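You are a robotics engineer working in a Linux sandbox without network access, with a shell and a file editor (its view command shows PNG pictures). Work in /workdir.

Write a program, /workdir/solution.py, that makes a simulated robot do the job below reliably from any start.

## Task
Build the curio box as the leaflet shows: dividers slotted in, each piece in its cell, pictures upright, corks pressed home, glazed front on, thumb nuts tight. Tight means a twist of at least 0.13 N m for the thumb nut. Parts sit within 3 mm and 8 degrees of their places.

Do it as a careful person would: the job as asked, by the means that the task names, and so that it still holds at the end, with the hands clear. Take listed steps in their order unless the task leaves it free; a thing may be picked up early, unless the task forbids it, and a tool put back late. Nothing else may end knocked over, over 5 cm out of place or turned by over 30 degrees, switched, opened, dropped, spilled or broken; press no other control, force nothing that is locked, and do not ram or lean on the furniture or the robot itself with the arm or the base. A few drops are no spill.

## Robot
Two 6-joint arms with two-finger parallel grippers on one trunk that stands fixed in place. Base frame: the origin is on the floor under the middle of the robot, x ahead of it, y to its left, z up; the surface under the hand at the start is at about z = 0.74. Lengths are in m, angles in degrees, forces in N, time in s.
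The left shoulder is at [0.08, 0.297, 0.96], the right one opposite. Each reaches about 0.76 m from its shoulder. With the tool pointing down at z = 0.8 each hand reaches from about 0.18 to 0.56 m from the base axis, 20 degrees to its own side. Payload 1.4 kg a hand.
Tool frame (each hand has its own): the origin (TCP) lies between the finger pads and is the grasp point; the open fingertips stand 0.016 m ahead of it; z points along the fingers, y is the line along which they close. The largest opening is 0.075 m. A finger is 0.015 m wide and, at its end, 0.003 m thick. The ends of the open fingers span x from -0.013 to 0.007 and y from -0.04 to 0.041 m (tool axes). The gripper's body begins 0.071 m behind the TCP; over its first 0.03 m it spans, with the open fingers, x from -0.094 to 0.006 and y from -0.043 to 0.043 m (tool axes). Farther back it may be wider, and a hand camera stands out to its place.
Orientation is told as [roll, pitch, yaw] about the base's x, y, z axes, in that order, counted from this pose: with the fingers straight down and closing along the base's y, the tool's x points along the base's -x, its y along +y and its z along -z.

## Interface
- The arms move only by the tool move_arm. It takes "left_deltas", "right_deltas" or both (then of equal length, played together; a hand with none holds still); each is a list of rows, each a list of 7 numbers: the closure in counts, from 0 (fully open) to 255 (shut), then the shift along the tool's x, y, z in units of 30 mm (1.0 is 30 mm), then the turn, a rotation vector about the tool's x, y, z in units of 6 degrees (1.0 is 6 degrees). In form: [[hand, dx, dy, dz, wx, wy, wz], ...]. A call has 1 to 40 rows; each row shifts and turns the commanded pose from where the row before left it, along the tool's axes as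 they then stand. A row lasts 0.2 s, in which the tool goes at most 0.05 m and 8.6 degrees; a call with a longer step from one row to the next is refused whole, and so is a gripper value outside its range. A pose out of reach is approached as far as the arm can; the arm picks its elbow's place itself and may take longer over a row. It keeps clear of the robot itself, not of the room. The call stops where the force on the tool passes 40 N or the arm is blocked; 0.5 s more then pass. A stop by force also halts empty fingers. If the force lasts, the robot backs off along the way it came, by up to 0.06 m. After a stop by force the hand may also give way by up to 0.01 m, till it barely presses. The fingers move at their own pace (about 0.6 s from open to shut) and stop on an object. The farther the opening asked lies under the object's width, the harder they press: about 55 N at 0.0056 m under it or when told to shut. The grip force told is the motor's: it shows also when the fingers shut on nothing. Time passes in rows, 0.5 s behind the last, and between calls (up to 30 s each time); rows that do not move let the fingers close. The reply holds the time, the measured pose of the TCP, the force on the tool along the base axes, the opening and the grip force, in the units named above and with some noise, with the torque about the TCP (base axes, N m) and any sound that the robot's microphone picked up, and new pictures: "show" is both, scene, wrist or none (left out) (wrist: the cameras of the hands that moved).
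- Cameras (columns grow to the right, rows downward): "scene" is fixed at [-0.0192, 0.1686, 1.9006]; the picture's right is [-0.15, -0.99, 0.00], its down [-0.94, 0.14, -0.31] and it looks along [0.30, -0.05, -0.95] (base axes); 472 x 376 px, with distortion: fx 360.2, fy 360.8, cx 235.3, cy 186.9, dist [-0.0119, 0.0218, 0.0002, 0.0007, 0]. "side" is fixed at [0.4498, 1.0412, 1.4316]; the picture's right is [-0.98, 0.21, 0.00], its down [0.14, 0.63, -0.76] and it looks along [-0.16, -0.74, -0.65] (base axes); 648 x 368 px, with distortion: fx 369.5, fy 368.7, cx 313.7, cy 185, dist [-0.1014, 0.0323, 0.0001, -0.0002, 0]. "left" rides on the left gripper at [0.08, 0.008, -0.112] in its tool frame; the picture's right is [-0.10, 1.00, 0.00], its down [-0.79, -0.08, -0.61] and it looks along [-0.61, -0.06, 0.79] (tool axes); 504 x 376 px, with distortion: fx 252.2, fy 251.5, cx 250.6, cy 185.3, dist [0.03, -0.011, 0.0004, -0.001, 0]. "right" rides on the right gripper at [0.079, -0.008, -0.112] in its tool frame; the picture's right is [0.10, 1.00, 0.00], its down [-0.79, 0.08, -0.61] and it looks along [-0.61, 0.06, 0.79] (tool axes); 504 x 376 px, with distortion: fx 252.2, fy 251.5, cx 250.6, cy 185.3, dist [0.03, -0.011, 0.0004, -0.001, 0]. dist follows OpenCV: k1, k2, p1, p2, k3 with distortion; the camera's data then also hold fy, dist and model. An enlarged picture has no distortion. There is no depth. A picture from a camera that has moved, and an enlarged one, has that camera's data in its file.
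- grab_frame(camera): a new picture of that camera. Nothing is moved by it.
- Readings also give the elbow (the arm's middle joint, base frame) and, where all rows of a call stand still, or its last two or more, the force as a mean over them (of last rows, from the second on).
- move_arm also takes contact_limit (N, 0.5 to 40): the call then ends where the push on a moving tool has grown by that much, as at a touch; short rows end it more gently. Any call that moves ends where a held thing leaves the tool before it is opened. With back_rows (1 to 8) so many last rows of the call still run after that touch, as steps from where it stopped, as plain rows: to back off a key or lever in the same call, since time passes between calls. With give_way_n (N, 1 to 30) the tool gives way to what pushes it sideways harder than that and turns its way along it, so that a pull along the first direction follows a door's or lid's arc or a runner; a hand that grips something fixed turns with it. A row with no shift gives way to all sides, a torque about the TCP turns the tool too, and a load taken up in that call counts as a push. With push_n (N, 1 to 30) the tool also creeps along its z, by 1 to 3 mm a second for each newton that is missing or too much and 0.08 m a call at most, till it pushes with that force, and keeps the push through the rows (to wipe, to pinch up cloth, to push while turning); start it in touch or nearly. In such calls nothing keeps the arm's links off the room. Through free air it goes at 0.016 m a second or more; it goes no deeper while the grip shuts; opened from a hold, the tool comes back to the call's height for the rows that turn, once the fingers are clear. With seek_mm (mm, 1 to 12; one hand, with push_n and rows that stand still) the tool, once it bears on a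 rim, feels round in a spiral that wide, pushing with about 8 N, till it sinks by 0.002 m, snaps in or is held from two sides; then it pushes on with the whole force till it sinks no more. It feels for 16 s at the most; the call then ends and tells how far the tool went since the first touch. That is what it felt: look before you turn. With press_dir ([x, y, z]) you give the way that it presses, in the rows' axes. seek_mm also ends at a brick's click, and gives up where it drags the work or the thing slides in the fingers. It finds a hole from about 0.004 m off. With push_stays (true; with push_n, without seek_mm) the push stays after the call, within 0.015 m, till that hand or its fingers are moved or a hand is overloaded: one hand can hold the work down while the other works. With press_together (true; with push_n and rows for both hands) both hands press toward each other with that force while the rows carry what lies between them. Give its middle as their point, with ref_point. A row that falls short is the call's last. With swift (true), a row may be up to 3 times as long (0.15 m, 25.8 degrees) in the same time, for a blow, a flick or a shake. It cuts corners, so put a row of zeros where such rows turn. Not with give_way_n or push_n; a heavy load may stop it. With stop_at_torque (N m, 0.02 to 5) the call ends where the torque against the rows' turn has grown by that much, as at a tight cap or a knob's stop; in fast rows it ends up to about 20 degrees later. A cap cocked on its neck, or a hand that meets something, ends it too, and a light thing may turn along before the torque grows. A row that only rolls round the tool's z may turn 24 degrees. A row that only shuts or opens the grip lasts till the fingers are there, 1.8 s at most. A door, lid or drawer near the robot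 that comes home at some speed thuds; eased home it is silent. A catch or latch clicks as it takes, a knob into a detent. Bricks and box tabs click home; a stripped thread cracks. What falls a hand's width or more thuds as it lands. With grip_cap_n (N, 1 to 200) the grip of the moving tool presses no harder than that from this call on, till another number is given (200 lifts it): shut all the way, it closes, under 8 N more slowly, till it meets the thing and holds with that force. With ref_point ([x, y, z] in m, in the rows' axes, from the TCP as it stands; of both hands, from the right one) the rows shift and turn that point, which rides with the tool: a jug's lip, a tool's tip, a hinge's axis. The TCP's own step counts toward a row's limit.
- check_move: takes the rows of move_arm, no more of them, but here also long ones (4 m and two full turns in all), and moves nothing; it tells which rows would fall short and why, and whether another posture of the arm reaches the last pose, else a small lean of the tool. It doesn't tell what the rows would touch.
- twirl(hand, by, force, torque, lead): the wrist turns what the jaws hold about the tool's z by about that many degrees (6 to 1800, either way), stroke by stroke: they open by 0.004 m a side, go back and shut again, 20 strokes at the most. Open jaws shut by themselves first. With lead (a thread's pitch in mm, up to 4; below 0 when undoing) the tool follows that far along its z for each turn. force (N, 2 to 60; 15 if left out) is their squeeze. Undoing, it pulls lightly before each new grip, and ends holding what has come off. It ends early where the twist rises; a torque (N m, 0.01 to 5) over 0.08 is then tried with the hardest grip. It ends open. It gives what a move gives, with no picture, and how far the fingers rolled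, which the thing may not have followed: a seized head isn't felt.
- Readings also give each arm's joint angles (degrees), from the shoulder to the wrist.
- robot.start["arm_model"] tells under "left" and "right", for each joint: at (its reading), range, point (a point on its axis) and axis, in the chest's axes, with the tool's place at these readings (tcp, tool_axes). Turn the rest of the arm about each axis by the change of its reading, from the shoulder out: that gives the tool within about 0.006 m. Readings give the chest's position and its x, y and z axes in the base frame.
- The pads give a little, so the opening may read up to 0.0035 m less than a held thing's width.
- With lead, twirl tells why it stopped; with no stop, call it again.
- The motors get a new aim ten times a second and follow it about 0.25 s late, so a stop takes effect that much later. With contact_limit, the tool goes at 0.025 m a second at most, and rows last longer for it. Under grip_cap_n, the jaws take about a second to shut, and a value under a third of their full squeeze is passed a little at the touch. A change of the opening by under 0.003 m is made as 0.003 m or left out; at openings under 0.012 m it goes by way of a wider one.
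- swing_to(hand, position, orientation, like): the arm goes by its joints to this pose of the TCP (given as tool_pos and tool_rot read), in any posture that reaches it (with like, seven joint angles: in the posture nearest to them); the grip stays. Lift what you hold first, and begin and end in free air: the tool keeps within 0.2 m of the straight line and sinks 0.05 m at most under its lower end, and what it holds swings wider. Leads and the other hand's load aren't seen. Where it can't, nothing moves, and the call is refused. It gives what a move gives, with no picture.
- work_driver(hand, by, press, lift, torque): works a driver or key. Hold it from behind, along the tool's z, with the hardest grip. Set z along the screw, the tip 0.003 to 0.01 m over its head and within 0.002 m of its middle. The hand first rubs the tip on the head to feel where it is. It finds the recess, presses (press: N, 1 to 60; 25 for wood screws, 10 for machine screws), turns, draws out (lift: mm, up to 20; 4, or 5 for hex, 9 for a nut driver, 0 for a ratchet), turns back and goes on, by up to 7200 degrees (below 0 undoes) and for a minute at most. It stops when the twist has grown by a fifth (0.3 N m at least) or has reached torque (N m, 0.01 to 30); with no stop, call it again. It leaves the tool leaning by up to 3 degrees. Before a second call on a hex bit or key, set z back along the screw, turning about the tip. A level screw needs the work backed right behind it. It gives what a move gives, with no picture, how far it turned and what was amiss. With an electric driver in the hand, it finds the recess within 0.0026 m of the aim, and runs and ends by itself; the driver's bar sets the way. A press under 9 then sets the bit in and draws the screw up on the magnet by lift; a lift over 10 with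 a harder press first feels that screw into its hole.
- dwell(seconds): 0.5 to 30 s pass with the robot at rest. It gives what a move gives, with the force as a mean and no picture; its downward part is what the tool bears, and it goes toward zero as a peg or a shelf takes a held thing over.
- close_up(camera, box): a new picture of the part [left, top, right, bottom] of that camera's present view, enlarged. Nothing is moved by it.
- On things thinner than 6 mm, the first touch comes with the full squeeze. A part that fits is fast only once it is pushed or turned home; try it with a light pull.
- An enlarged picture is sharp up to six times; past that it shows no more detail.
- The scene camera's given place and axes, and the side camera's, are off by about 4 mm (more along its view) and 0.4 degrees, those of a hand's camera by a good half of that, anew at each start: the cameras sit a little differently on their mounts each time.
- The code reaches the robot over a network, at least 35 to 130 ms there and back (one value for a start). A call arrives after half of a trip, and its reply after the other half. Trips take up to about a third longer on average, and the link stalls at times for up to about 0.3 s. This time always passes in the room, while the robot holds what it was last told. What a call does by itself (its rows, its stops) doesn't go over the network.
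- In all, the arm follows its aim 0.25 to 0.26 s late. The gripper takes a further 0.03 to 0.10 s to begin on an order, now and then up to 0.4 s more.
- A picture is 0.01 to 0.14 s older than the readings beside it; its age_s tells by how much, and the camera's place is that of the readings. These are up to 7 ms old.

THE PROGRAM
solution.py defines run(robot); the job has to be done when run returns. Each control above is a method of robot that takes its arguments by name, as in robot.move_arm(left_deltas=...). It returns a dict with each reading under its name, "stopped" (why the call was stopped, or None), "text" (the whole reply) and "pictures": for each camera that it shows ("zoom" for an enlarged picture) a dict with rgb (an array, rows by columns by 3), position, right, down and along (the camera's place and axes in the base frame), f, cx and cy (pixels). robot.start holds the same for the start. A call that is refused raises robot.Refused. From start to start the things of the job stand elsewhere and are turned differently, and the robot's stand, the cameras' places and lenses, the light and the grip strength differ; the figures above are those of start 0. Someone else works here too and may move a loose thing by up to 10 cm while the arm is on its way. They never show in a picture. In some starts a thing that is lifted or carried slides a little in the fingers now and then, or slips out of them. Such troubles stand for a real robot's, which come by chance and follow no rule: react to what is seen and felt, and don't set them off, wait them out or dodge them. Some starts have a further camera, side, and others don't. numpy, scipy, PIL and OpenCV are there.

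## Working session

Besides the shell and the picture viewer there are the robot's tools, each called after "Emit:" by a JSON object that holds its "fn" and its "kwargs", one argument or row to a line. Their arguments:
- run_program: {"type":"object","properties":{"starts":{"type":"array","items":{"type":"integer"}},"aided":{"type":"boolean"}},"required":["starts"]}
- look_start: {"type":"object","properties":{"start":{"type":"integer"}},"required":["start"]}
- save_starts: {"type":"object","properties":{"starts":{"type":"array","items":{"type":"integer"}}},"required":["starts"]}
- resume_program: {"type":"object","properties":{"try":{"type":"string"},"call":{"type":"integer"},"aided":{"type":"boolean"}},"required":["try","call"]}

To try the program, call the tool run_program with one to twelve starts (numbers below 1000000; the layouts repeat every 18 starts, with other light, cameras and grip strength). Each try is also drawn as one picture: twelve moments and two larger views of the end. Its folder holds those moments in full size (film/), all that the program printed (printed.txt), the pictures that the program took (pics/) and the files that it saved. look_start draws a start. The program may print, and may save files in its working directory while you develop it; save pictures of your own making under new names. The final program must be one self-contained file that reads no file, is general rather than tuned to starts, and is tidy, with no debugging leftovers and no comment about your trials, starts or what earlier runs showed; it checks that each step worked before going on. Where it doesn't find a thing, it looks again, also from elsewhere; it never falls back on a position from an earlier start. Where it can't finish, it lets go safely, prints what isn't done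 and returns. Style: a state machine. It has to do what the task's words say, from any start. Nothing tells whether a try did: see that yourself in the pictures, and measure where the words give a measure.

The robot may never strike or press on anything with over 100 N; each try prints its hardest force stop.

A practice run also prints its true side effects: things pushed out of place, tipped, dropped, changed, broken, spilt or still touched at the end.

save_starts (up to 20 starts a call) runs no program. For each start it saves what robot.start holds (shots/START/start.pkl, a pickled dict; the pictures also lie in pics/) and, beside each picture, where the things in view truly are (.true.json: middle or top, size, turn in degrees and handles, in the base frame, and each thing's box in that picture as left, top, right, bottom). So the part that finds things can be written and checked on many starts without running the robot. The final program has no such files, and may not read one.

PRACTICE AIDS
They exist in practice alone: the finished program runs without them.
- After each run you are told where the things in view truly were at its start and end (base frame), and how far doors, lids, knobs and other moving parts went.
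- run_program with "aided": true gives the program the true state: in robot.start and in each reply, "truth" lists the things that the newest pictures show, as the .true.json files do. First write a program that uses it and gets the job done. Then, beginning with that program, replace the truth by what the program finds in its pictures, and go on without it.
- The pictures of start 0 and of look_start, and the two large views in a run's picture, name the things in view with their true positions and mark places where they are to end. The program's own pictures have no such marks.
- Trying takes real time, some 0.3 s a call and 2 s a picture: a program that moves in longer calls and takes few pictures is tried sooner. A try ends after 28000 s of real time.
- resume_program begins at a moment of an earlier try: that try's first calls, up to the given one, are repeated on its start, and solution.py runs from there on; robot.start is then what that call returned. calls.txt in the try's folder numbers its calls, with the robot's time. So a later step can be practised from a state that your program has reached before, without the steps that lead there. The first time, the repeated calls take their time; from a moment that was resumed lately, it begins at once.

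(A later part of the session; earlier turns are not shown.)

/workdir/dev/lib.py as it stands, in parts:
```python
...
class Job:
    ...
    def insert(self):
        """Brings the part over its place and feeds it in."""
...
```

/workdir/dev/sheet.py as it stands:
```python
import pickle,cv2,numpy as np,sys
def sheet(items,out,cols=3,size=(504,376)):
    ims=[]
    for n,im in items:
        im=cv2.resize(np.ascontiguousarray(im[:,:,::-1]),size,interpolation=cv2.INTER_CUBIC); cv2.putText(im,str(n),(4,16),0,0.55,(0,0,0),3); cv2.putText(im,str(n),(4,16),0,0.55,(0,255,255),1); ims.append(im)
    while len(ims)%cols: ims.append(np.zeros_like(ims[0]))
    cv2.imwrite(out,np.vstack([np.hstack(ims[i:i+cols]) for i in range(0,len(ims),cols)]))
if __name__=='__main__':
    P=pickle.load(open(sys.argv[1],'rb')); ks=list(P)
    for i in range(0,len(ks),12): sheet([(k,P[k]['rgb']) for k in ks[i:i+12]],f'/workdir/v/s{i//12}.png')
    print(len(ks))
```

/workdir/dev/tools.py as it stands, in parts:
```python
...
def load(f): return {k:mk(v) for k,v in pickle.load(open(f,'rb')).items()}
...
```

View /workdir/runs/033_start11/film.png

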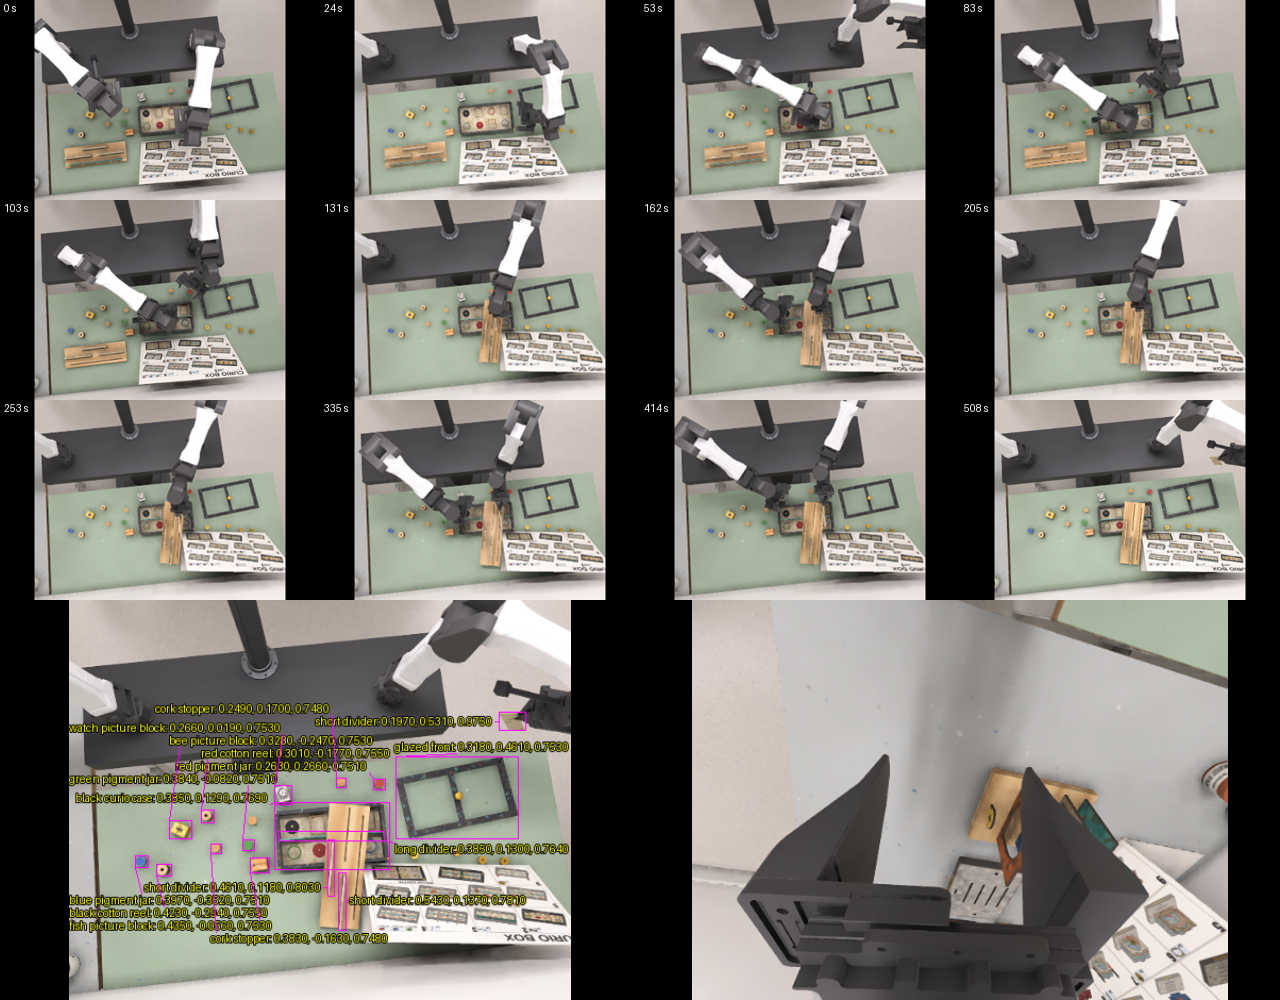

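```bash
cd /workdir; ls runs | head -40; sed -n '/^def run/,$p' runs/013*/solution.py | tail -40; cat runs/013*/printed.txt | cut -c1-200 | head -40; cat runs/013*/log.txt 2>/dev/null | cut -c1-220| head -60
```

```text
002_start9
003_start11
004_start11
005_start10
005_start4
005_start9
006_start9
007_start5
008_start5
009_start11
009_start13
010_start11
011_start10
012_start4
013_start4
014_start11
015_start11
016_start11
017_start11
018_start11
019_start11
020_start11
021_start11
022_start11
023_start11
024_start11
025_start11
026_start11
027_start11
028_start11
029_start11
030_start11
031_start0
031_start1
031_start2
031_start3
031_start4
031_start5
031_start6
031_start7
def run(robot):
    x=X(robot); x.setup()
    try:
        x.park('left'); x.park('right'); x.survey(); x.calibrate('right'); A=x.arms['right']
        L=x.tp('long divider'); x.extra=[(L,rack_model())]; x.retile()
        def rack(rows=(0,1,2,3)):
            for lean in (15,25,35,45,55):
                T=looking_at(A,apply(L,[0,-.04,.02]),pointing(0,lean*DEG),.22)
                if x.free(A,T): break
            x.go(A,T); f=x.see(A,L,rack_model(rows),zoom=False,sig=[.01,.01,.005,.01,.01,.05],reach=20); x.say('rack',f.score,mmdeg(inv(L)@f.pose)); return f.pose
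        K=rack()
        best=None
        for bank in range(0,50,2):
            for yaw,lean in itertools.product((90,-90),(0,10)):
                R=K[:3,:3]@pointing((yaw+90)*DEG,lean*DEG,bank*DEG*np.sign(yaw)*-1*-1); 
                if R[0,2]<0 and bank: R=K[:3,:3]@pointing((yaw+90)*DEG,lean*DEG,-bank*DEG*np.sign(yaw))
                T=frame(R,apply(K,[0,0,.040-.004])-R@[0,0,.011])
                if min(slack(A.angles(T)),slack(A.angles(raised(T,.05))))>5*DEG: best=best or (T,yaw,lean,bank)
        T=best[0]; x.say(best[1:],A.angles(T)/DEG)
        A.jaws(.024); x.go(A,raised(T,.04)); A.line(raised(T,.02)); A.settle(raised(T,.02)); x.P['a']=dump(A.picture()); A.line(T); A.settle(T); x.rep(A,'at',T)
        A.jaws(0,grip_cap_n=10); x.rep(A,'shut',T); A.send([],pause=3); x.rep(A,'shut',T); x.P['b']=dump(A.picture())
        for k in range(7): A.send([shifted(A.command,[.0005,0,.005])],pause=2); x.rep(A,f'lift {A.q[2]/DEG:.0f}',T)
        x.P['c']=dump(A.picture(),tool=A.pose); side=Picture(robot.grab_frame(camera='side')['pictures']['side']); x.P['d']=dump(close_up(robot,'side',side,[A.pose[:3,3]],5))
        A.jaws(0,grip_cap_n=40); x.rep(A,'firm',T); x.P['e']=dump(A.picture(),tool=A.pose); x.P['f']=dump(close_up(robot,'side',side,[A.pose[:3,3]],5))
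    finally: x.save()
right 1 0.47 328 -1.0 [  6.8 -11.4  10.7   0.4   3.2  -0.8] fing 0.79 99 [-0.1 -0.   0.3]
right off [-1.   0.4 -0.9  6.1 -1.1 -0.6] sag [ 5.  -1.5 24.2] base [17.  -0.8 -4.4] [ 0.7 -0.2] mount [-0.3 -0.1  0.1] [0.1 0.2 0.1]
rack 0.9159891598915989 [ 3.5 -0.6 -2.5 -0.1  0.1 -0.2]
(90, 10, 30) [ 14.1  71.9  41.1  30.3  -5.3 -84.2]
at [1.1 0.3 2.6] c [-0.4  0.2 -3.9] F [-3.5 -1.5 -0.7] w 24.1 0.1 
shut [ 0.2 -0.2  3.6] c [ 0.4  0.7 -4.7] F [2.7 0.8 1. ] w 4.4 12.5 
shut [ 0.  -0.2  3.5] c [ 0.5  0.7 -4.6] F [1.4 0.3 1.7] w 4.4 12.1 
lift 39 [-0.5 -0.7  4.3] c [ 1.5  1.2 -0.4] F [-4.3 -0.7 -1.2] w 4.4 12.1 
lift 38 [-1.1 -0.6  7.5] c [2.6 1.1 1.5] F [-3.3 -1.7 -1.2] w 4.1 11.0 
lift 37 [-2.6 -0.8 11.9] c [4.4 1.2 2.3] F [-4.4 -0.7 -1.8] w 3.7 8.7 
lift 36 [-1.8 -0.8 13.9] c [4.1 1.2 5.4] F [ 2.   0.2 -2.1] w 3.7 9.0 
lift 36 [-3.3 -1.9 19.2] c [6.  2.2 5.2] F [-3.7 -0.8 -0.3] w 3.4 6.9 
lift 35 [-0.8 -2.6 23.2] c [4.1 2.9 6. ] F [-3.9 -0.7 -0.3] w 3.7 8.8 
lift 33 [ 0.1 -3.4 28. ] c [3.7 3.7 6.1] F [-2.5 -0.7 -1.9] w 3.7 8.0 
firm [-4.6 -3.5 28.2] c [8.1 3.7 6.4] F [-4.1 -1.7 -0.9] w 2.0 50.9 
```

```bash
cd /workdir; ls runs/013*/pics runs/033_start11/k | head -90; python3 - <<'EOF'
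import sys; sys.path.insert(0,'dev')
from tools import *
import inspect; print(inspect.getsource(sheet))
P=pickle.load(open('runs/013_start4/pics.pkl','rb'))
ims=[P[k]['rgb'] for k in 'abcdef']
ims=[cv2.resize(i,(504,376)) for i in ims]
cv2.imwrite('v/a.png',np.vstack([np.hstack(ims[:3]),np.hstack(ims[3:])])[...,::-1])
EOF
```

```text
runs/013_start4/pics:
000_left.json
000_left.png
000_right.json
000_right.png
000_scene.json
000_scene.png
000_side.json
000_side.png
004_scene.json
004_scene.png
005_zoom.json
005_zoom.png
006_zoom.json
006_zoom.png
007_zoom.json
007_zoom.png
008_zoom.json
008_zoom.png
009_zoom.json
009_zoom.png
010_zoom.json
010_zoom.png
011_zoom.json
011_zoom.png
012_zoom.json
012_zoom.png
013_zoom.json
013_zoom.png
014_zoom.json
014_zoom.png
015_zoom.json
015_zoom.png
016_zoom.json
016_zoom.png
017_zoom.json
017_zoom.png
018_zoom.json
018_zoom.png
019_zoom.json
019_zoom.png
022_right.json
022_right.png
024_right.json
024_right.png
027_right.json
027_right.png
029_right.json
029_right.png
032_right.json
032_right.png
034_right.json
034_right.png
036_right.json
036_right.png
039_right.json
039_right.png
049_right.json
049_right.png
060_right.json
060_right.png
069_right.json
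069_right.png
070_side.json
070_side.png
071_zoom.json
071_zoom.png
073_right.json
073_right.png
074_zoom.json
074_zoom.png

runs/033_start11/k:
0015_view.jpg
0015_view.pkl
0017_view.jpg
0017_view.pkl
0019_view.jpg
0019_view.pkl
0021_view.jpg
0021_view.pkl
0023_view.jpg
0023_view.pkl
0025_view.jpg
0025_view.pkl
0027_view.jpg
0027_view.pkl
0030_view.jpg
0030_view.pkl
0032_view.jpg
def sheet(items,out,cols=3,size=(504,376)):
    ims=[]
    for n,im in items:
        im=cv2.resize(np.ascontiguousarray(im[:,:,::-1]),size,interpolation=cv2.INTER_CUBIC); cv2.putText(im,str(n),(4,16),0,0.55,(0,0,0),3); cv2.putText(im,str(n),(4,16),0,0.55,(0,255,255),1); ims.append(im)
    while len(ims)%cols: ims.append(np.zeros_like(ims[0]))
    cv2.imwrite(out,np.vstack([np.hstack(ims[i:i+cols]) for i in range(0,len(ims),cols)]))
```

View /workdir/v/a.png

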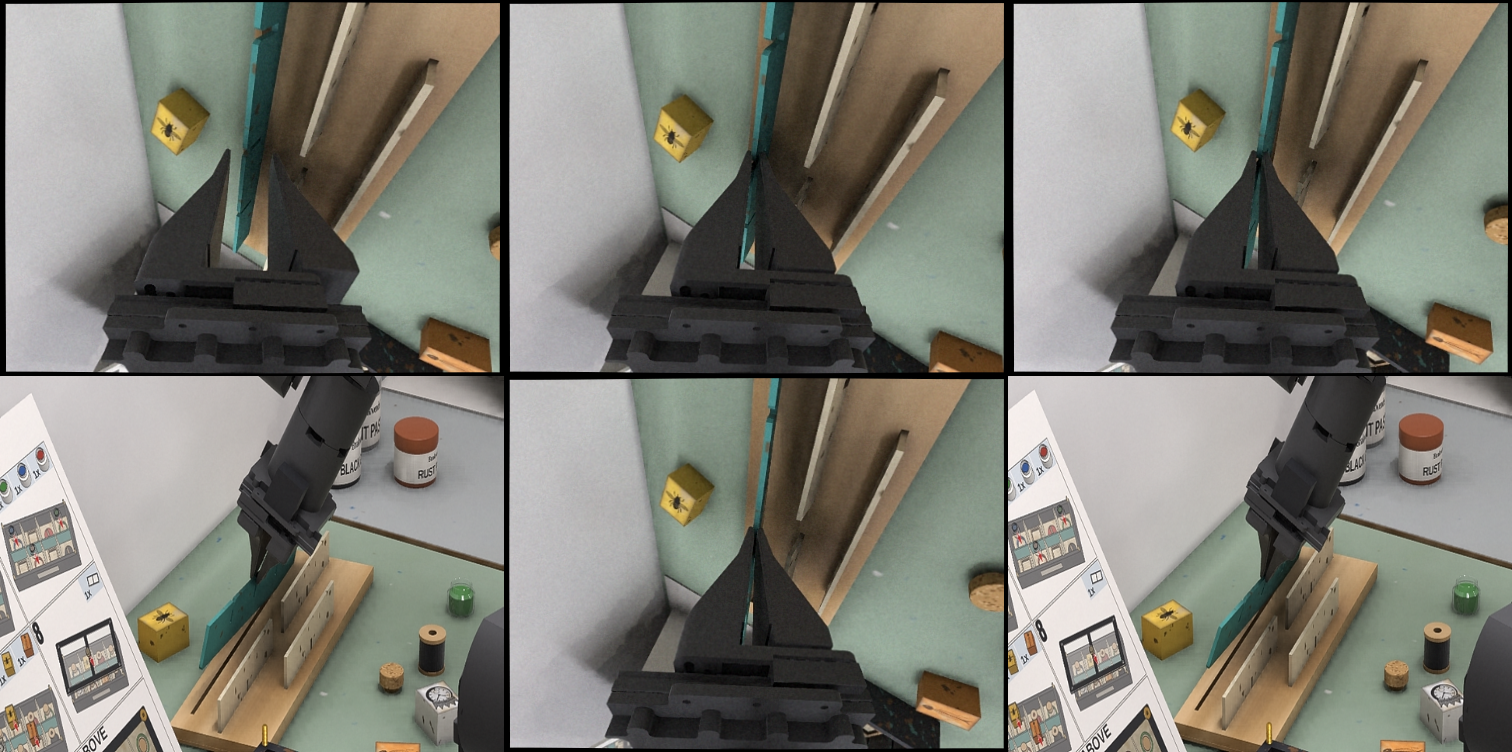

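```bash
cd /workdir; cut -c1-200 runs/033_start6/log.txt | grep -v "^  fingers\|^  view" | awk '/== choose black reel/{f=1} f' | grep -v "^  look" | head -75
```

```text
== choose black reel call 129 t 165 cpu 12 mem 241
  route [265.8 -12.6] (10.14 left True 10.00 1.91 -0.00)
== approach watch block call 130 t 165 cpu 12 mem 241
  locate watch block {watch block: 0.66, bee block: 0.03, fish block: 0.25} [1.3 1.7 0.0 | 0.0 0.0 0.0]
  read {watch block: 0.88, bee block: 0.37, fish block: 0.31} [-1.2 0.4 0.0 | 0.0 0.0 0.0]
  hover 0.48 66 [-2.0 -3.0 0.0 | -0.0 -0.0 -0.3]
    kept k/0135_hover
  close 0.63 116 [1.1 3.3 0.2 | -0.0 0.0 0.6]
== grip watch block call 136 t 178 cpu 12 mem 241
  at grip [0.6 0.3 0.2 | -0.0 -0.1 -0.1] [0.8 -1.3 -0.1]
  shut 39.40 [1.0 -0.1 0.3 | 0.1 -0.1 -0.1] [-0.4 -1.6 1.5]
  held 0.99 89 [0.2 0.1 -1.5 | 0.0 -0.3 -0.1] ideal [-0.8 0.1 -1.8 | 0.0 -0.2 -0.1]
  held 1.00 89 [-0.6 -0.5 -0.0 | -0.1 0.0 0.0] ideal [-1.4 -0.4 -1.8 | -0.0 -0.2 -0.1]
== put_down watch block call 147 t 187 cpu 12 mem 241
  down [-0.4 -0.4 -1.0 | 0.1 -0.2 0.1] [-0.1 -0.5 7.2]
TROUBLE watch block the left arm stopped: stopped in row 1 (left hand): the force on the tool passed its limit at 40 N (the readings are from after the stop); the commanded pose is now the measured on
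== recover watch block call 155 t 196 cpu 12 mem 241
== put_down watch block call 156 t 197 cpu 12 mem 241
  down [1.9 -0.5 3.3 | -0.1 0.1 -0.0] [-3.3 5.9 1.2]
== choose watch block call 163 t 204 cpu 12 mem 241
  route [303.3 -90.7] (3.76 left False 10.00 0.00 -0.00)
== approach watch block call 164 t 204 cpu 13 mem 241
  locate watch block {watch block: 0.60, bee block: 0.05, fish block: 0.24} [0.0 0.0 0.0 | 0.0 0.0 0.0]
    kept k/0167_locate
  read {watch block: 0.91, bee block: 0.42, fish block: 0.50} [0.0 1.2 0.0 | 0.0 0.0 0.0]
  hover 0.39 56 [1.3 -2.8 -0.0 | 0.0 0.0 0.2]
    kept k/0168_hover
  close 0.80 111 [-1.0 -0.1 0.3 | 0.0 0.0 -1.0]
== grip watch block call 169 t 209 cpu 13 mem 241
  at grip [0.3 -0.9 0.4 | 0.2 0.1 0.1] [-0.3 0.9 1.2]
  shut 29.40 [0.9 -1.4 1.2 | 0.3 0.2 0.1] [0.9 -0.5 1.7]
  held 0.99 82 [2.1 0.0 -2.2 | -0.3 0.1 0.1] ideal [1.3 0.0 -3.4 | -0.3 -0.0 0.1]
  held 0.98 82 [0.1 0.1 -0.1 | -0.1 0.1 -0.0] ideal [1.4 0.1 -3.5 | -0.4 0.1 0.1]
== insert watch block call 180 t 218 cpu 13 mem 241
  over [-0.2 1.2 0.2 | -0.1 -0.1 -0.2] (0.83 541)
  in hand 0.98 [-0.0 -0.1 0.0 | -0.0 -0.0 -0.0]
== check watch block call 196 t 235 cpu 14 mem 241
  offset 0.87 82 [-1.1 0.3 0.7 | -0.1 0.0 0.1] (0.85 608)
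  true ([-96.0 -30.7 19.0] tilt 0 yaw 0.00 (0.75 0.77) case [1.7 -2.5 0.0 | 0.0 0.0 -0.5])
== choose watch block call 198 t 235 cpu 14 mem 241
  route [230.6 -138.5] (2.58 left False 20.00 0.00 0.00)
== approach bee block call 199 t 235 cpu 14 mem 241
  locate bee block {bee block: 0.90, fish block: 0.82} [1.9 2.8 0.0 | 0.0 0.0 0.0]
  read {bee block: 0.89, fish block: 0.50} [-0.6 4.0 0.0 | 0.0 0.0 0.0]
  hover 0.53 97 [2.0 -1.8 -0.0 | -0.0 -0.0 0.2]
  close 0.85 111 [-1.5 -1.0 2.5 | 0.0 -0.0 1.0]
== grip bee block call 204 t 240 cpu 14 mem 241
  at grip [-11.2 -1.3 -40.0 | 0.2 0.1 1.1] [0.1 0.4 0.4]
  shut 0.00 [-11.3 -1.3 -38.9 | 0.2 -0.0 1.1] [-0.3 0.1 0.9]
TROUBLE bee block the jaws haven't shut on it
== recover bee block call 216 t 252 cpu 14 mem 241
== survey bee block call 218 t 255 cpu 14 mem 241
find_case 0.82 0.85 [2.3 0.2 0.0 | -0.0 0.0 -0.0] [-0.0 0.1 0.0 | -0.0 0.0 -0.0]
assign 6 () [0.6 0.6 0.7]
== choose bee block call 233 t 256 cpu 16 mem 247
  route [230.9 -139.7] (2.58 left False 20.00 0.00 0.00)
== approach bee block call 234 t 256 cpu 16 mem 247
  locate bee block {bee block: 0.00, fish block: 0.00} [17.0 12.7 -0.0 | 0.0 0.0 0.0]
    kept k/0237_locate
== survey bee block call 237 t 263 cpu 16 mem 247
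find_case 0.84 0.96 [2.3 0.2 0.0 | -0.0 0.0 0.0] [-0.0 0.0 0.0 | -0.0 0.0 0.0]
assign 8 (bee block) [0.6 0.9 1.0]
== search bee block call 252 t 265 cpu 18 mem 247
    kept k/0254_search
assign 0 (bee block) [0.6]
    kept k/0256_search
assign 0 (bee block) [0.6]
    kept k/0258_search
assign 0 (bee block) [0.6]
    kept k/0260_search
assign 2 () [0.8]
== choose bee block call 260 t 276 cpu 19 mem 247
  route [531.1 -516.7] (10.61 right True 20.00 0.00 0.00)
== approach bee block call 261 t 276 cpu 19 mem 247
  locate bee block {bee block: 0.70, fish block: 0.82} [-16.2 0.2 0.0 | 0.0 0.0 0.0]
```

```bash
cd /workdir; cut -c1-200 runs/033_start13/log.txt | grep -v "^  fingers\|^  view" | head -120
```

```text
== survey long divider call 0 t 0 cpu 0 mem 104
find_case 0.84 0.77 [-1.1 2.1 -2.4 | -0.0 0.0 -0.9] [-1.1 2.1 -2.4 | -0.0 0.0 -0.9]
assign 15 () [0.8 0.8 0.9]
== calibrate long divider call 18 t 6 cpu 3 mem 246
calibrated [2.1 -2.8 0.0 | 0.0 0.0 0.2] [-8.9 2.3 9.0 -25.7 -53.5 1.6 0.3 0.6 8.6 -3.2 -2.9 1.5 2.5 -11.5 -1.7 -2.8 -0.3 -0.6 1.3 0.8] [5.9 5.2 3.4 -13.8 23.3 55.2 0.6 1.0 7.6 -1.8 1.9 0.0 -3.3 -20.7 
== choose long divider call 47 t 63 cpu 7 mem 246
  route [264.5 406.1] (3.07 left False 10.00 -1.91 0.00)
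== approach glazed front call 48 t 63 cpu 7 mem 246
  hover 0.86 199 [1.2 -1.2 0.4 | 0.0 -0.1 0.3]
== grip glazed front call 52 t 73 cpu 7 mem 246
  at grip [-0.3 -0.5 0.4 | 0.0 -0.2 0.2] [0.7 0.6 0.3]
  shut 19.00 [-0.2 -0.4 0.3 | -0.1 -0.2 0.2] [-0.6 -0.1 0.0]
== insert glazed front call 59 t 81 cpu 7 mem 246
  over [-0.3 0.6 0.1 | 0.0 -0.2 0.2] (0.69 385)
helper 8 0.44
  large 0.84 504 [0.7 -0.0 -0.9 | 0.1 -0.6 0.2]
    kept k/0066_large
  look [-4.2 -3.8 65.3 | -0.6 -0.1 0.2] (0.71 540) [-4.3 3.2 -2.5]
  large 0.81 440 [-0.1 -0.2 0.1 | -0.2 -0.0 0.0]
  look [1.3 -3.1 16.2 | -0.3 0.2 -0.1] (0.54 315) [0.7 -1.3 -0.6]
  large 0.75 391 [0.1 -0.2 -0.1 | -0.0 0.0 -0.0]
  look [-0.0 1.1 16.5 | 0.1 0.2 0.0] (0.47 344) [-0.3 -0.7 -1.0]
  large 0.76 391 [-0.0 0.1 0.0 | 0.0 -0.0 0.0]
  look [0.3 1.2 16.4 | 0.1 -0.1 0.1] (0.49 343) [0.6 -0.6 -1.0]
  large 0.77 389 [0.1 -0.1 -0.1 | -0.1 -0.0 -0.1]
  look [-0.6 -0.1 16.9 | 0.0 0.0 0.1] (0.50 350) [-1.5 0.0 -0.4]
  large 0.75 390 [0.0 0.0 0.0 | -0.0 0.0 -0.0]
  look [-0.0 1.5 16.9 | -0.0 0.0 -0.1] (0.51 358) [-0.2 -0.5 -1.2]
  large 0.78 391 [-0.3 0.2 0.0 | 0.1 0.0 0.1]
  look [0.0 0.3 15.6 | -0.0 0.1 -0.2] (0.49 341) [-0.3 0.4 -1.1]
  large 0.78 393 [0.2 0.1 0.3 | 0.1 -0.1 -0.0]
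  look [-0.8 -1.0 16.2 | -0.0 0.0 0.3] (0.51 355) [0.6 -0.7 -0.3]
  large 0.77 391 [0.1 -0.3 -0.3 | -0.1 -0.0 -0.0]
  look [-0.3 0.0 17.3 | 0.1 0.1 -0.0] (0.49 353) [3.0 -2.0 -1.4]
  large 0.83 368 [-0.2 0.3 -0.1 | 0.2 0.1 0.1]
  look [-0.2 -0.0 10.2 | 0.1 0.1 -0.1] (0.47 324) [-0.5 0.4 0.3]
  large 0.56 423 [0.1 -0.0 -0.1 | 0.2 0.2 -0.0]
  look [-0.4 0.0 0.3 | -0.0 0.1 -0.1] (0.59 327) [-0.9 1.2 1.4]
== check glazed front call 110 t 126 cpu 13 mem 246
  offset 0.67 205 [0.1 -0.6 -1.2 | -0.0 0.4 -0.2] (0.47 453)
  true ([0.0 0.0 56.0] tilt 0 yaw 0.00 (0.78 0.81) case [-2.3 0.2 0.0 | 0.0 0.0 -0.2])
== choose glazed front call 111 t 126 cpu 13 mem 246
  route [539.0 400.1] (4.54 left False 40.00 -1.83 0.00)
  route [392.2 323.2] (1.19 left False 10.00 -1.91 0.00)
  route [435.2 513.8] (1.10 left False 10.00 -1.65 0.00)
  route [383.4 260.2] (2.37 left False 10.00 0.00 0.00)
== approach thumb nut call 112 t 126 cpu 14 mem 246
  locate thumb nut {thumb nut: 0.97} [0.0 4.5 0.0 | 0.0 0.0 0.0]
  hover 0.96 91 [-0.0 -0.7 -0.1 | -0.0 0.0 0.0]
  close 0.75 106 [-1.5 -0.4 2.3 | 0.0 -0.0 0.0]
== grip thumb nut call 117 t 138 cpu 14 mem 246
  at grip [-0.2 0.5 -0.3 | 0.3 -0.2 0.2] [0.3 0.1 0.6]
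  shut 18.60 [0.7 0.6 1.4 | 0.1 0.0 0.1] [1.7 0.6 0.3]
  held 0.74 68 [-0.1 -0.2 -0.1 | -0.0 -0.0 0.0] ideal [-0.8 -0.2 -1.5 | -0.0 -0.0 0.0]
  held 0.67 67 [-0.0 0.6 -0.1 | 0.1 -0.0 -0.0] ideal [-0.9 0.4 -1.6 | 0.0 -0.1 -0.0]
== insert thumb nut call 128 t 146 cpu 15 mem 246
  over [-1.8 -1.6 -0.4 | 0.2 0.1 -0.1] (0.76 769)
  in hand 0.75 [0.1 -0.7 -0.1 | 0.0 -0.9 -0.0]
  look [-2.3 1.7 64.9 | 0.6 0.1 -0.3] (0.77 769) [3.4 -2.6 -1.0]
  look [-1.5 -1.9 8.6 | -0.1 -0.5 0.1] (0.71 625) [0.4 0.0 0.3]
  look [0.9 0.5 4.3 | 0.1 0.1 -0.2] (0.73 595) [6.1 -6.1 -0.2]
  look [-0.4 0.2 5.5 | -0.1 0.1 -0.2] (0.74 601) [-2.0 0.7 0.0]
  look [-0.9 -0.3 -0.3 | -0.2 0.3 -0.2] (0.74 589) [-2.7 2.2 -0.2]
  look [-0.9 -0.3 -0.2 | -0.4 0.2 -0.4] (0.74 590) [-1.8 2.2 1.2]
== start_nut thumb nut call 144 t 164 cpu 16 mem 246
  stroke 0.16 190.00 [1.2 -0.1 1.6 | 0.4 0.6 0.2]
  twists [10.0 3.0] [-7.2 4.7 -1.3] 18.60
  nut 52.68 52.35 0.82 [-0.5 0.7 -0.3 | -0.0 -0.0 0.0] tool [2.5 -1.8 -1.5 | 0.1 -0.2 0.4] (0.74 567)
  twists [4.0 8.0] [-4.0 5.1 -0.2] 18.60
  nut 52.09 52.22 0.78 [-0.7 0.7 0.1 | -0.0 -0.0 -0.0] tool [2.5 0.9 1.1 | 0.0 -0.2 0.6] (0.74 551)
  twists [8.0 9.0] [6.3 -6.3 0.9] 18.60
  nut 51.73 51.58 0.82 [-0.6 0.7 -0.2 | -0.0 -0.0 -0.0] tool [2.4 -0.6 -0.5 | 0.0 0.1 0.4] (0.73 557)
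  twists [5.0 7.0] [-5.0 4.5 0.6] 18.20
  nut 51.23 51.24 0.79 [-0.7 0.7 0.0 | -0.0 -0.0 -0.0] tool [1.6 0.1 0.2 | 0.0 -0.1 0.3] (0.74 555)
  twists [5.0 7.0] [1.6 -1.1 2.0] 18.60
  nut 50.81 50.53 0.79 [-0.4 0.7 -0.3 | -0.0 -0.0 0.0] tool [0.7 1.3 1.0 | -0.2 0.0 0.1] (0.73 547)
  twists [7.0 7.0] [4.9 -3.3 0.8] 18.60
  nut 50.25 50.67 0.83 [-0.4 0.5 0.4 | -0.0 -0.0 -0.0] tool [1.5 -0.8 -1.4 | 0.1 0.1 0.2] (0.72 556)
  twists [8.0 6.0] [1.0 -1.0 1.9] 18.20
  nut 50.04 49.90 0.80 [-0.6 0.5 -0.1 | -0.0 -0.0 -0.0] tool [1.3 -0.4 0.1 | 0.2 0.0 0.1] (0.73 553)
  twists [6.0 4.0] [-7.0 6.1 -0.3] 18.60
  nut 49.54 49.67 0.81 [-0.6 0.6 0.1 | -0.0 -0.0 -0.0] tool [0.6 0.1 -2.3 | -0.0 0.0 0.1] (0.73 557)
  twists [7.0 4.0 6.0 3.0 6.0 8.0 7.0 6.0 5.0 11.0 5.0 5.0 7.0 5.0 8.0 5.0 7.0 6.0 3.0 3.0 8.0 9.0 8.0 8.0 8.0 6.0 4.0 2.0 7.0 3.0 5.0] [-5.4 4.9 0.7] 18.60
  nut 49.19 49.49 0.79 [-0.7 0.4 0.3 | -0.0 -0.0 0.0] tool [0.9 0.9 -0.0 | -0.1 0.0 -0.0] (0.71 543)
  twists [5.0 8.0 5.0 6.0 4.0 8.0 9.0 1.0 4.0 7.0 3.0 7.0 8.0 7.0 8.0 6.0 12.0 7.0 8.0 4.0 13.0 5.0 8.0 6.0 3.0 1.0 10.0 4.0 7.0 8.0 1.0] [3.7 -1.7 0.1] 18.20
  nut 48.92 48.39 0.81 [-0.6 0.6 -0.5 | -0.0 -0.0 0.0] tool [1.2 1.2 0.9 | -0.0 -0.0 0.0] (0.71 542)
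  twists [8.0 7.0 6.0 0.0 8.0 9.0 5.0 10.0 9.0 6.0 5.0 7.0 7.0 5.0 8.0 7.0 -3.0 10.0 8.0 6.0 5.0 9.0 5.0 6.0 1.0 1.0 6.0 8.0 5.0 2.0 3.0] [-0.5 1.3 0.6] 18.60
  nut 48.23 48.31 0.81 [-0.5 0.4 0.1 | -0.0 -0.0 0.0] tool [1.2 -0.6 -1.7 | 0.1 0.1 -0.1] (0.71 543)
  tight [5.0 3.0 5.0 9.0 4.0 6.0 9.0 3.0 9.0 9.0 2.0 5.0 8.0 12.0 18.0 9.0 22.0 20.0 13.0 23.0 22.0 35.0] (0.10 0.03 0.04 0.08 0.08 0.09 0.05 0.07 0.05 0.07 0.07 0.07 0.08 0.06 0.06 0.04)
== choose thumb nut call 334 t 404 cpu 18 mem 246
  route [392.2 323.2] (1.03 left False 10.00 -1.91 0.00)
  route [539.0 400.1] (11.27 left True 40.00 -1.83 0.00)
  route [383.4 260.2] (2.11 left False 0.00 0.00 0.00)
== approach thumb nut call 335 t 404 cpu 20 mem 246
  locate thumb nut {thumb nut: 0.98} [0.0 1.5 0.0 | 0.0 0.0 0.0]
  hover 0.72 89 [-0.0 -0.0 -0.1 | 0.0 0.0 -0.0]
  close 0.78 107 [-0.4 0.2 0.8 | 0.0 -0.0 0.0]
== grip thumb nut call 339 t 410 cpu 20 mem 246
  at grip [0.7 0.1 1.2 | -0.1 0.0 -0.1] [0.0 -0.6 0.7]
  shut 19.00 [1.5 -0.6 0.7 | -0.0 0.2 -0.0] [-0.4 -0.3 0.7]
  held 0.76 67 [0.4 0.4 0.0 | -0.0 -0.0 0.0] ideal [-1.2 0.4 -0.7 | -0.0 -0.3 0.0]
  held 0.78 68 [-0.2 0.1 0.2 | -0.0 -0.0 0.0] ideal [-1.3 0.5 -0.5 | -0.1 -0.3 0.0]
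== insert thumb nut call 350 t 419 cpu 20 mem 246
  over [0.5 2.2 -0.5 | -0.3 0.0 -0.4] (0.77 243)
  in hand 0.75 [-0.0 0.0 0.1 | -0.1 -0.2 0.0]
  look [-6.7 -2.5 65.6 | -0.6 0.1 -0.4] (0.79 243) [3.1 0.0 -0.3]
  look [-5.8 -2.1 6.8 | -0.6 0.0 -0.7] (0.78 231) [0.0 -0.8 1.1]
  look [0.1 1.1 4.4 | 0.2 -0.3 -0.0] (0.79 215) [0.5 -0.9 0.0]
  look [-0.7 -0.2 5.5 | -0.1 0.1 0.1] (0.78 218) [-0.6 -0.3 1.0]
  look [0.3 0.1 4.8 | 0.0 -0.0 0.0] (0.78 217) [0.7 -0.1 1.6]
  look [-0.7 0.3 -1.5 | -0.0 0.3 0.1] (0.80 213) [0.0 0.4 3.7]
  look [-0.7 0.3 -1.4 | -0.1 0.4 0.1] (0.80 213) [0.2 1.3 5.5]
== start_nut thumb nut call 368 t 437 cpu 21 mem 246
  stroke 0.00 200.00 [2.9 1.1 0.8 | -0.3 0.7 -0.8]
  twists [6.0 0.0] [-1.4 2.4 -0.3] 18.60
  nut 52.66 51.65 0.82 [-0.8 0.4 -1.0 | -0.0 -0.0 0.0] tool [6.3 -0.0 -1.4 | 0.6 0.0 1.0] (0.80 225)
  twists [3.0 8.0] [-2.7 4.5 2.7] 18.20
  nut 51.71 50.95 0.80 [-0.6 0.2 -0.8 | -0.0 -0.0 0.0] tool [3.4 -0.2 -1.0 | 0.7 0.1 0.4] (0.77 221)
  twists [5.0 5.0] [-1.5 2.7 1.9] 18.60
  nut 50.88 50.57 0.80 [-0.7 0.2 -0.3 | -0.0 -0.0 0.0] tool [1.8 0.9 -0.3 | 0.0 0.0 0.2] (0.78 215)
```

```bash
cd /workdir; cut -c1-230 runs/033_start13/log.txt | grep -v "^  fingers\|^  view" | tail -n +128 | grep -v "^  look"| head -70; sed -n 200,240p runs/033_start6/calls.txt | tr '\n' ';'
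```

```text
  nut 48.75 48.83 0.79 [-0.7 0.3 0.1 | -0.0 -0.0 -0.0] tool [0.6 2.3 0.0 | -0.2 0.0 0.3] (0.78 210)
  twists [10.0 6.0 8.0 7.0 6.0 3.0 6.0 5.0 7.0 2.0 10.0 9.0 7.0 9.0 8.0 7.0 3.0 5.0 6.0 8.0 8.0 7.0 4.0 8.0 9.0 7.0 4.0 1.0 2.0 3.0 6.0 3.0 7.0] [2.3 0.8 0.8] 18.60
  nut 48.34 48.51 0.82 [-0.8 0.3 0.2 | -0.0 -0.0 0.0] tool [0.3 -0.3 -0.5 | -0.0 -0.0 0.1] (0.77 212)
  twists [3.0 5.0 6.0 6.0 6.0 6.0 9.0 6.0 13.0 5.0 6.0 4.0 4.0 10.0 9.0 7.0 6.0 10.0 8.0 6.0 9.0 2.0 4.0 5.0 8.0 4.0 5.0 1.0 5.0 2.0 5.0 8.0 6.0] [-1.6 0.9 1.4] 18.60
  nut 47.98 47.98 0.81 [-0.6 0.3 -0.0 | -0.0 -0.0 0.0] tool [1.4 -0.1 -0.4 | 0.0 -0.0 0.3] (0.79 213)
  twists [7.0 2.0 3.0 1.0 2.0 9.0 10.0 5.0 8.0 8.0 6.0 9.0 7.0 8.0 5.0 4.0 12.0 10.0 5.0 7.0 5.0 8.0 5.0 7.0 6.0 0.0 -1.0 4.0 9.0 7.0 8.0 7.0 6.0] [-0.7 2.4 1.7] 18.20
  nut 47.90 47.60 0.79 [-0.8 0.4 -0.3 | -0.0 -0.0 0.0] tool [-0.1 -0.4 -0.5 | -0.0 0.1 0.3] (0.77 213)
  tight [5.0 7.0 6.0 5.0 8.0 7.0 4.0 9.0 5.0 10.0 9.0 8.0 3.0 5.0 4.0 9.0 6.0 6.0 4.0 4.0 6.0 7.0 5.0 3.0 7.0 12.0 12.0 13.0 12.0 16.0 24.0 29.0] (0.06 0.00 0.03 0.08 0.05 0.05 0.13 -0.02 0.03 0.06)
== choose thumb nut call 629 t 724 cpu 23 mem 246
  route [539.0 400.1] (3.88 left False 40.00 -1.83 0.00)
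  route [383.4 260.2] (2.21 left False 10.00 0.00 0.00)
== approach thumb nut call 630 t 724 cpu 23 mem 246
  locate thumb nut {thumb nut: 0.13} [1.5 15.0 0.0 | 0.0 0.0 0.0]
    kept k/0633_locate
== survey thumb nut call 633 t 732 cpu 24 mem 246
find_case 0.84 0.73 [0.5 3.4 -0.0 | -0.0 0.0 -0.5] [-1.1 0.6 -0.0 | -0.0 0.0 1.5]
assign 12 (thumb nut) [0.8 0.8 0.9]
== search thumb nut call 650 t 735 cpu 26 mem 252
    kept k/0652_search
assign 0 (thumb nut) [0.6]
    kept k/0654_search
assign 0 (thumb nut) [0.6]
    kept k/0656_search
assign 0 (thumb nut) [0.6]
    kept k/0658_search
assign 0 (thumb nut) [0.6]
    kept k/0660_search
assign 0 (thumb nut) [0.6]
    kept k/0663_search
assign 0 (thumb nut) [0.6]
    kept k/0665_search
assign 0 (thumb nut) [0.6]
    kept k/0667_search
assign 1 () [0.7]
== choose thumb nut call 667 t 767 cpu 27 mem 252
  route [538.5 -648.0] (10.73 right True 30.00 -4.76 0.00)
  route [538.5 400.5] (3.88 left False 40.00 -1.83 0.00)
== approach thumb nut call 668 t 767 cpu 28 mem 252
  locate thumb nut {thumb nut: 0.96} [1.5 1.5 0.0 | 0.0 0.0 0.0]
  hover 0.86 99 [0.8 -1.6 -0.5 | 0.0 0.0 0.0]
  close 0.72 99 [-0.4 1.6 1.3 | 0.0 -0.0 0.0]
== grip thumb nut call 673 t 776 cpu 29 mem 252
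  at grip [0.5 -0.4 -0.5 | 0.2 -0.1 0.1] [-1.4 -0.1 0.3]
  shut 18.60 [0.6 -0.2 0.0 | 0.3 -0.1 0.1] [0.8 -0.1 0.5]
  held 0.81 67 [0.4 0.2 -1.0 | -0.3 0.0 0.3] ideal [-0.2 0.2 -1.0 | -0.3 0.1 0.3]
  held 0.76 68 [0.1 0.0 -0.1 | -0.0 0.0 0.0] ideal [-0.1 0.3 -1.2 | -0.4 0.1 0.3]
== insert thumb nut call 683 t 784 cpu 29 mem 252
  over [-1.1 0.2 -0.9 | 0.0 0.0 0.2] (0.74 65)
  in hand 0.75 [-0.0 -0.0 0.1 | 0.1 0.1 -0.1]
== start_nut thumb nut call 697 t 802 cpu 29 mem 252
  stroke 0.33 180.00 [1.0 -0.0 1.1 | 0.9 -0.4 0.2]
  twists [10.0 4.0] [-5.6 1.9 -0.7] 18.20
  nut 52.70 51.65 0.86 [-0.1 0.6 -1.1 | -0.0 -0.0 -0.0] tool [6.5 1.3 -6.9 | 0.5 0.1 0.0] (0.70 172)
TROUBLE thumb nut the jaws have missed the nut
== recover thumb nut call 706 t 817 cpu 29 mem 252
== survey thumb nut call 708 t 820 cpu 29 mem 252
find_case 0.83 0.74 [0.1 3.7 0.0 | -0.0 0.0 -0.1] [-2.0 1.4 0.0 | -0.0 0.0 0.9]
assign 11 () [0.8 0.8 0.8]
== choose thumb nut call 725 t 823 cpu 31 mem 252
== screw thumb nut call 725 t 823 cpu 31 mem 252
  stroke 0.33 180.00 [-308.9 380.9 17.1 | -1.1 40.0 -1.5]
  nut 53.10 51.63 0.88 [-0.3 0.5 -1.5 | -0.0 -0.0 0.0] tool [0.7 -0.7 -1.4 | 0.1 -0.1 -0.4] (0.73 144)
  twists [9.0 4.0] [-2.0 1.1 1.4] 18.60
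  nut 51.96 51.14 0.78 [-0.1 0.5 -0.8 | 0.0 -0.0 -0.0] tool [8.3 4.4 -7.8 | 0.3 0.4 0.1] (0.69 179)
TROUBLE thumb nut the jaws have missed the nut
== recover thumb nut call 740 t 849 cpu 32 mem 252
== survey thumb nut call 742 t 851 cpu 32 mem 252
find_case 0.83 0.74 [0.3 1.0 -0.0 | -0.0 0.0 0.2] [-0.5 0.2 -0.0 | -0.0 0.0 0.2]
assign 11 () [0.8 0.8 0.8]
== choose thumb nut call 759 t 854 cpu 34 mem 252
200 236.7 s move_arm;201 240.3 s move_arm;202 240.5 s grab_frame;203 240.6 s close_up;204 240.8 s close_up;205 241.6 s move_arm;206 242.5 s move_arm;207 243.3 s move_arm;208 244.1 s move_arm;209 245.0 s move_arm;210 245.8 s move_arm;211 246.6 s move_arm;212 247.4 s move_arm;213 248.2 s move_arm;214 249.1 s move_arm;215 249.9 s move_arm;216 252.1 s move_arm;217 253.2 s move_arm;218 255.2 s move_arm;219 256.2 s move_arm;220 256.4 s grab_frame;221 256.8 s close_up;222 257.0 s close_up;223 257.1 s close_up;224 257.2 s close_up;225 257.4 s close_up;226 257.5 s close_up;227 257.6 s close_up;228 257.8 s close_up;229 257.9 s close_up;230 258.0 s close_up;231 258.1 s close_up;232 258.3 s close_up;233 258.4 s close_up;234 259.7 s grab_frame;235 261.0 s move_arm;236 263.0 s move_arm;237 263.2 s grab_frame;238 264.8 s move_arm;239 265.0 s grab_frame;240 265.4 s close_up;
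```

View /workdir/runs/033_start6/film.png

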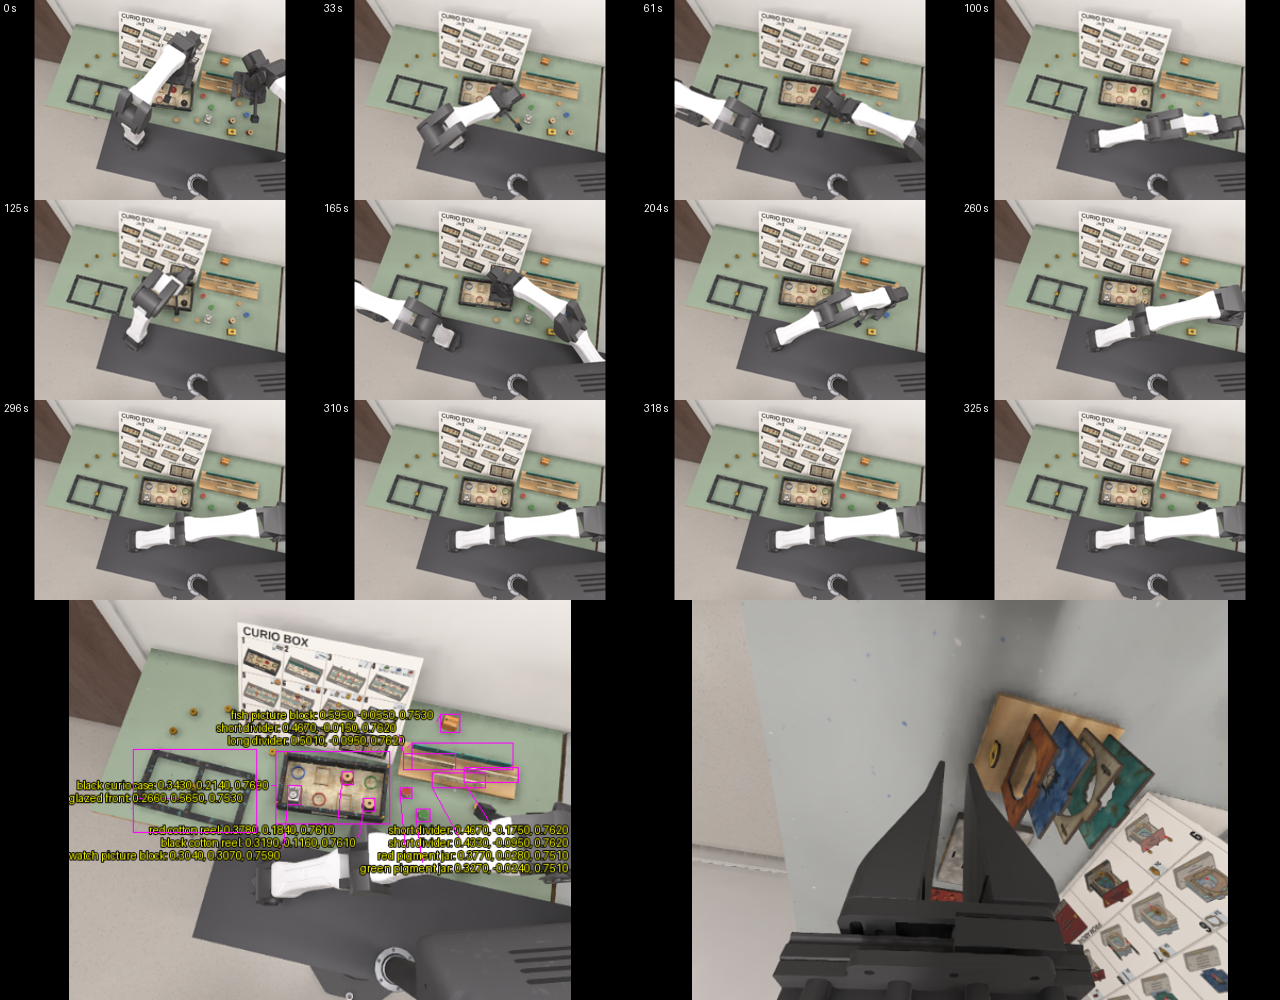

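```bash
cd /workdir; cat > dev/show.py <<'EOF'
import sys,glob,cv2,os; sys.path.insert(0,'/workdir/dev')
from sheet import sheet
run=sys.argv[1]; items=[]
for pat in sys.argv[2:]:
    fs=sorted(glob.glob(f'/workdir/runs/{run}/k/{pat}*.jpg')) or sorted(glob.glob(f'/workdir/runs/{run}/{pat}'))
    items+=[(os.path.basename(f)[:-4],cv2.imread(f)[...,::-1]) for f in fs]
print(len(items)); sheet(items[:12],'/workdir/v/a.png',cols=min(3,len(items)) if len(items)!=4 else 2)
EOF
ls runs/033_start13/pics | tail -30 | tr '\n' ' '; python3 dev/show.py 033_start13 0633 0652 0667 'pics/635_scene.png' 'pics/636_scene.png' 'pics/637_scene.png' 'pics/630_scene.png'
```

```text
835_zoom.json 835_zoom.png 836_zoom.json 836_zoom.png 837_zoom.json 837_zoom.png 838_zoom.json 838_zoom.png 839_zoom.json 839_zoom.png 840_zoom.json 840_zoom.png 841_zoom.json 841_zoom.png 842_zoom.json 842_zoom.png 843_zoom.json 843_zoom.png 844_zoom.json 844_zoom.png 845_zoom.json 845_zoom.png 853_left.json 853_left.png 854_zoom.json 854_zoom.png 860_left.json 860_left.png 861_zoom.json 861_zoom.png 3
```

```bash
cd /workdir; ls runs/033_start13/pics | grep scene.png | tr '\n' ' '; python3 dev/show.py 033_start13 0633 0652 0667 'pics/*4_scene.png' 'pics/6*_scene.png'
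```

```text
000_scene.png 004_scene.png 057_scene.png 131_scene.png 373_scene.png 678_scene.png 683_scene.png 716_scene.png 759_scene.png 793_scene.png 830_scene.png 6
```

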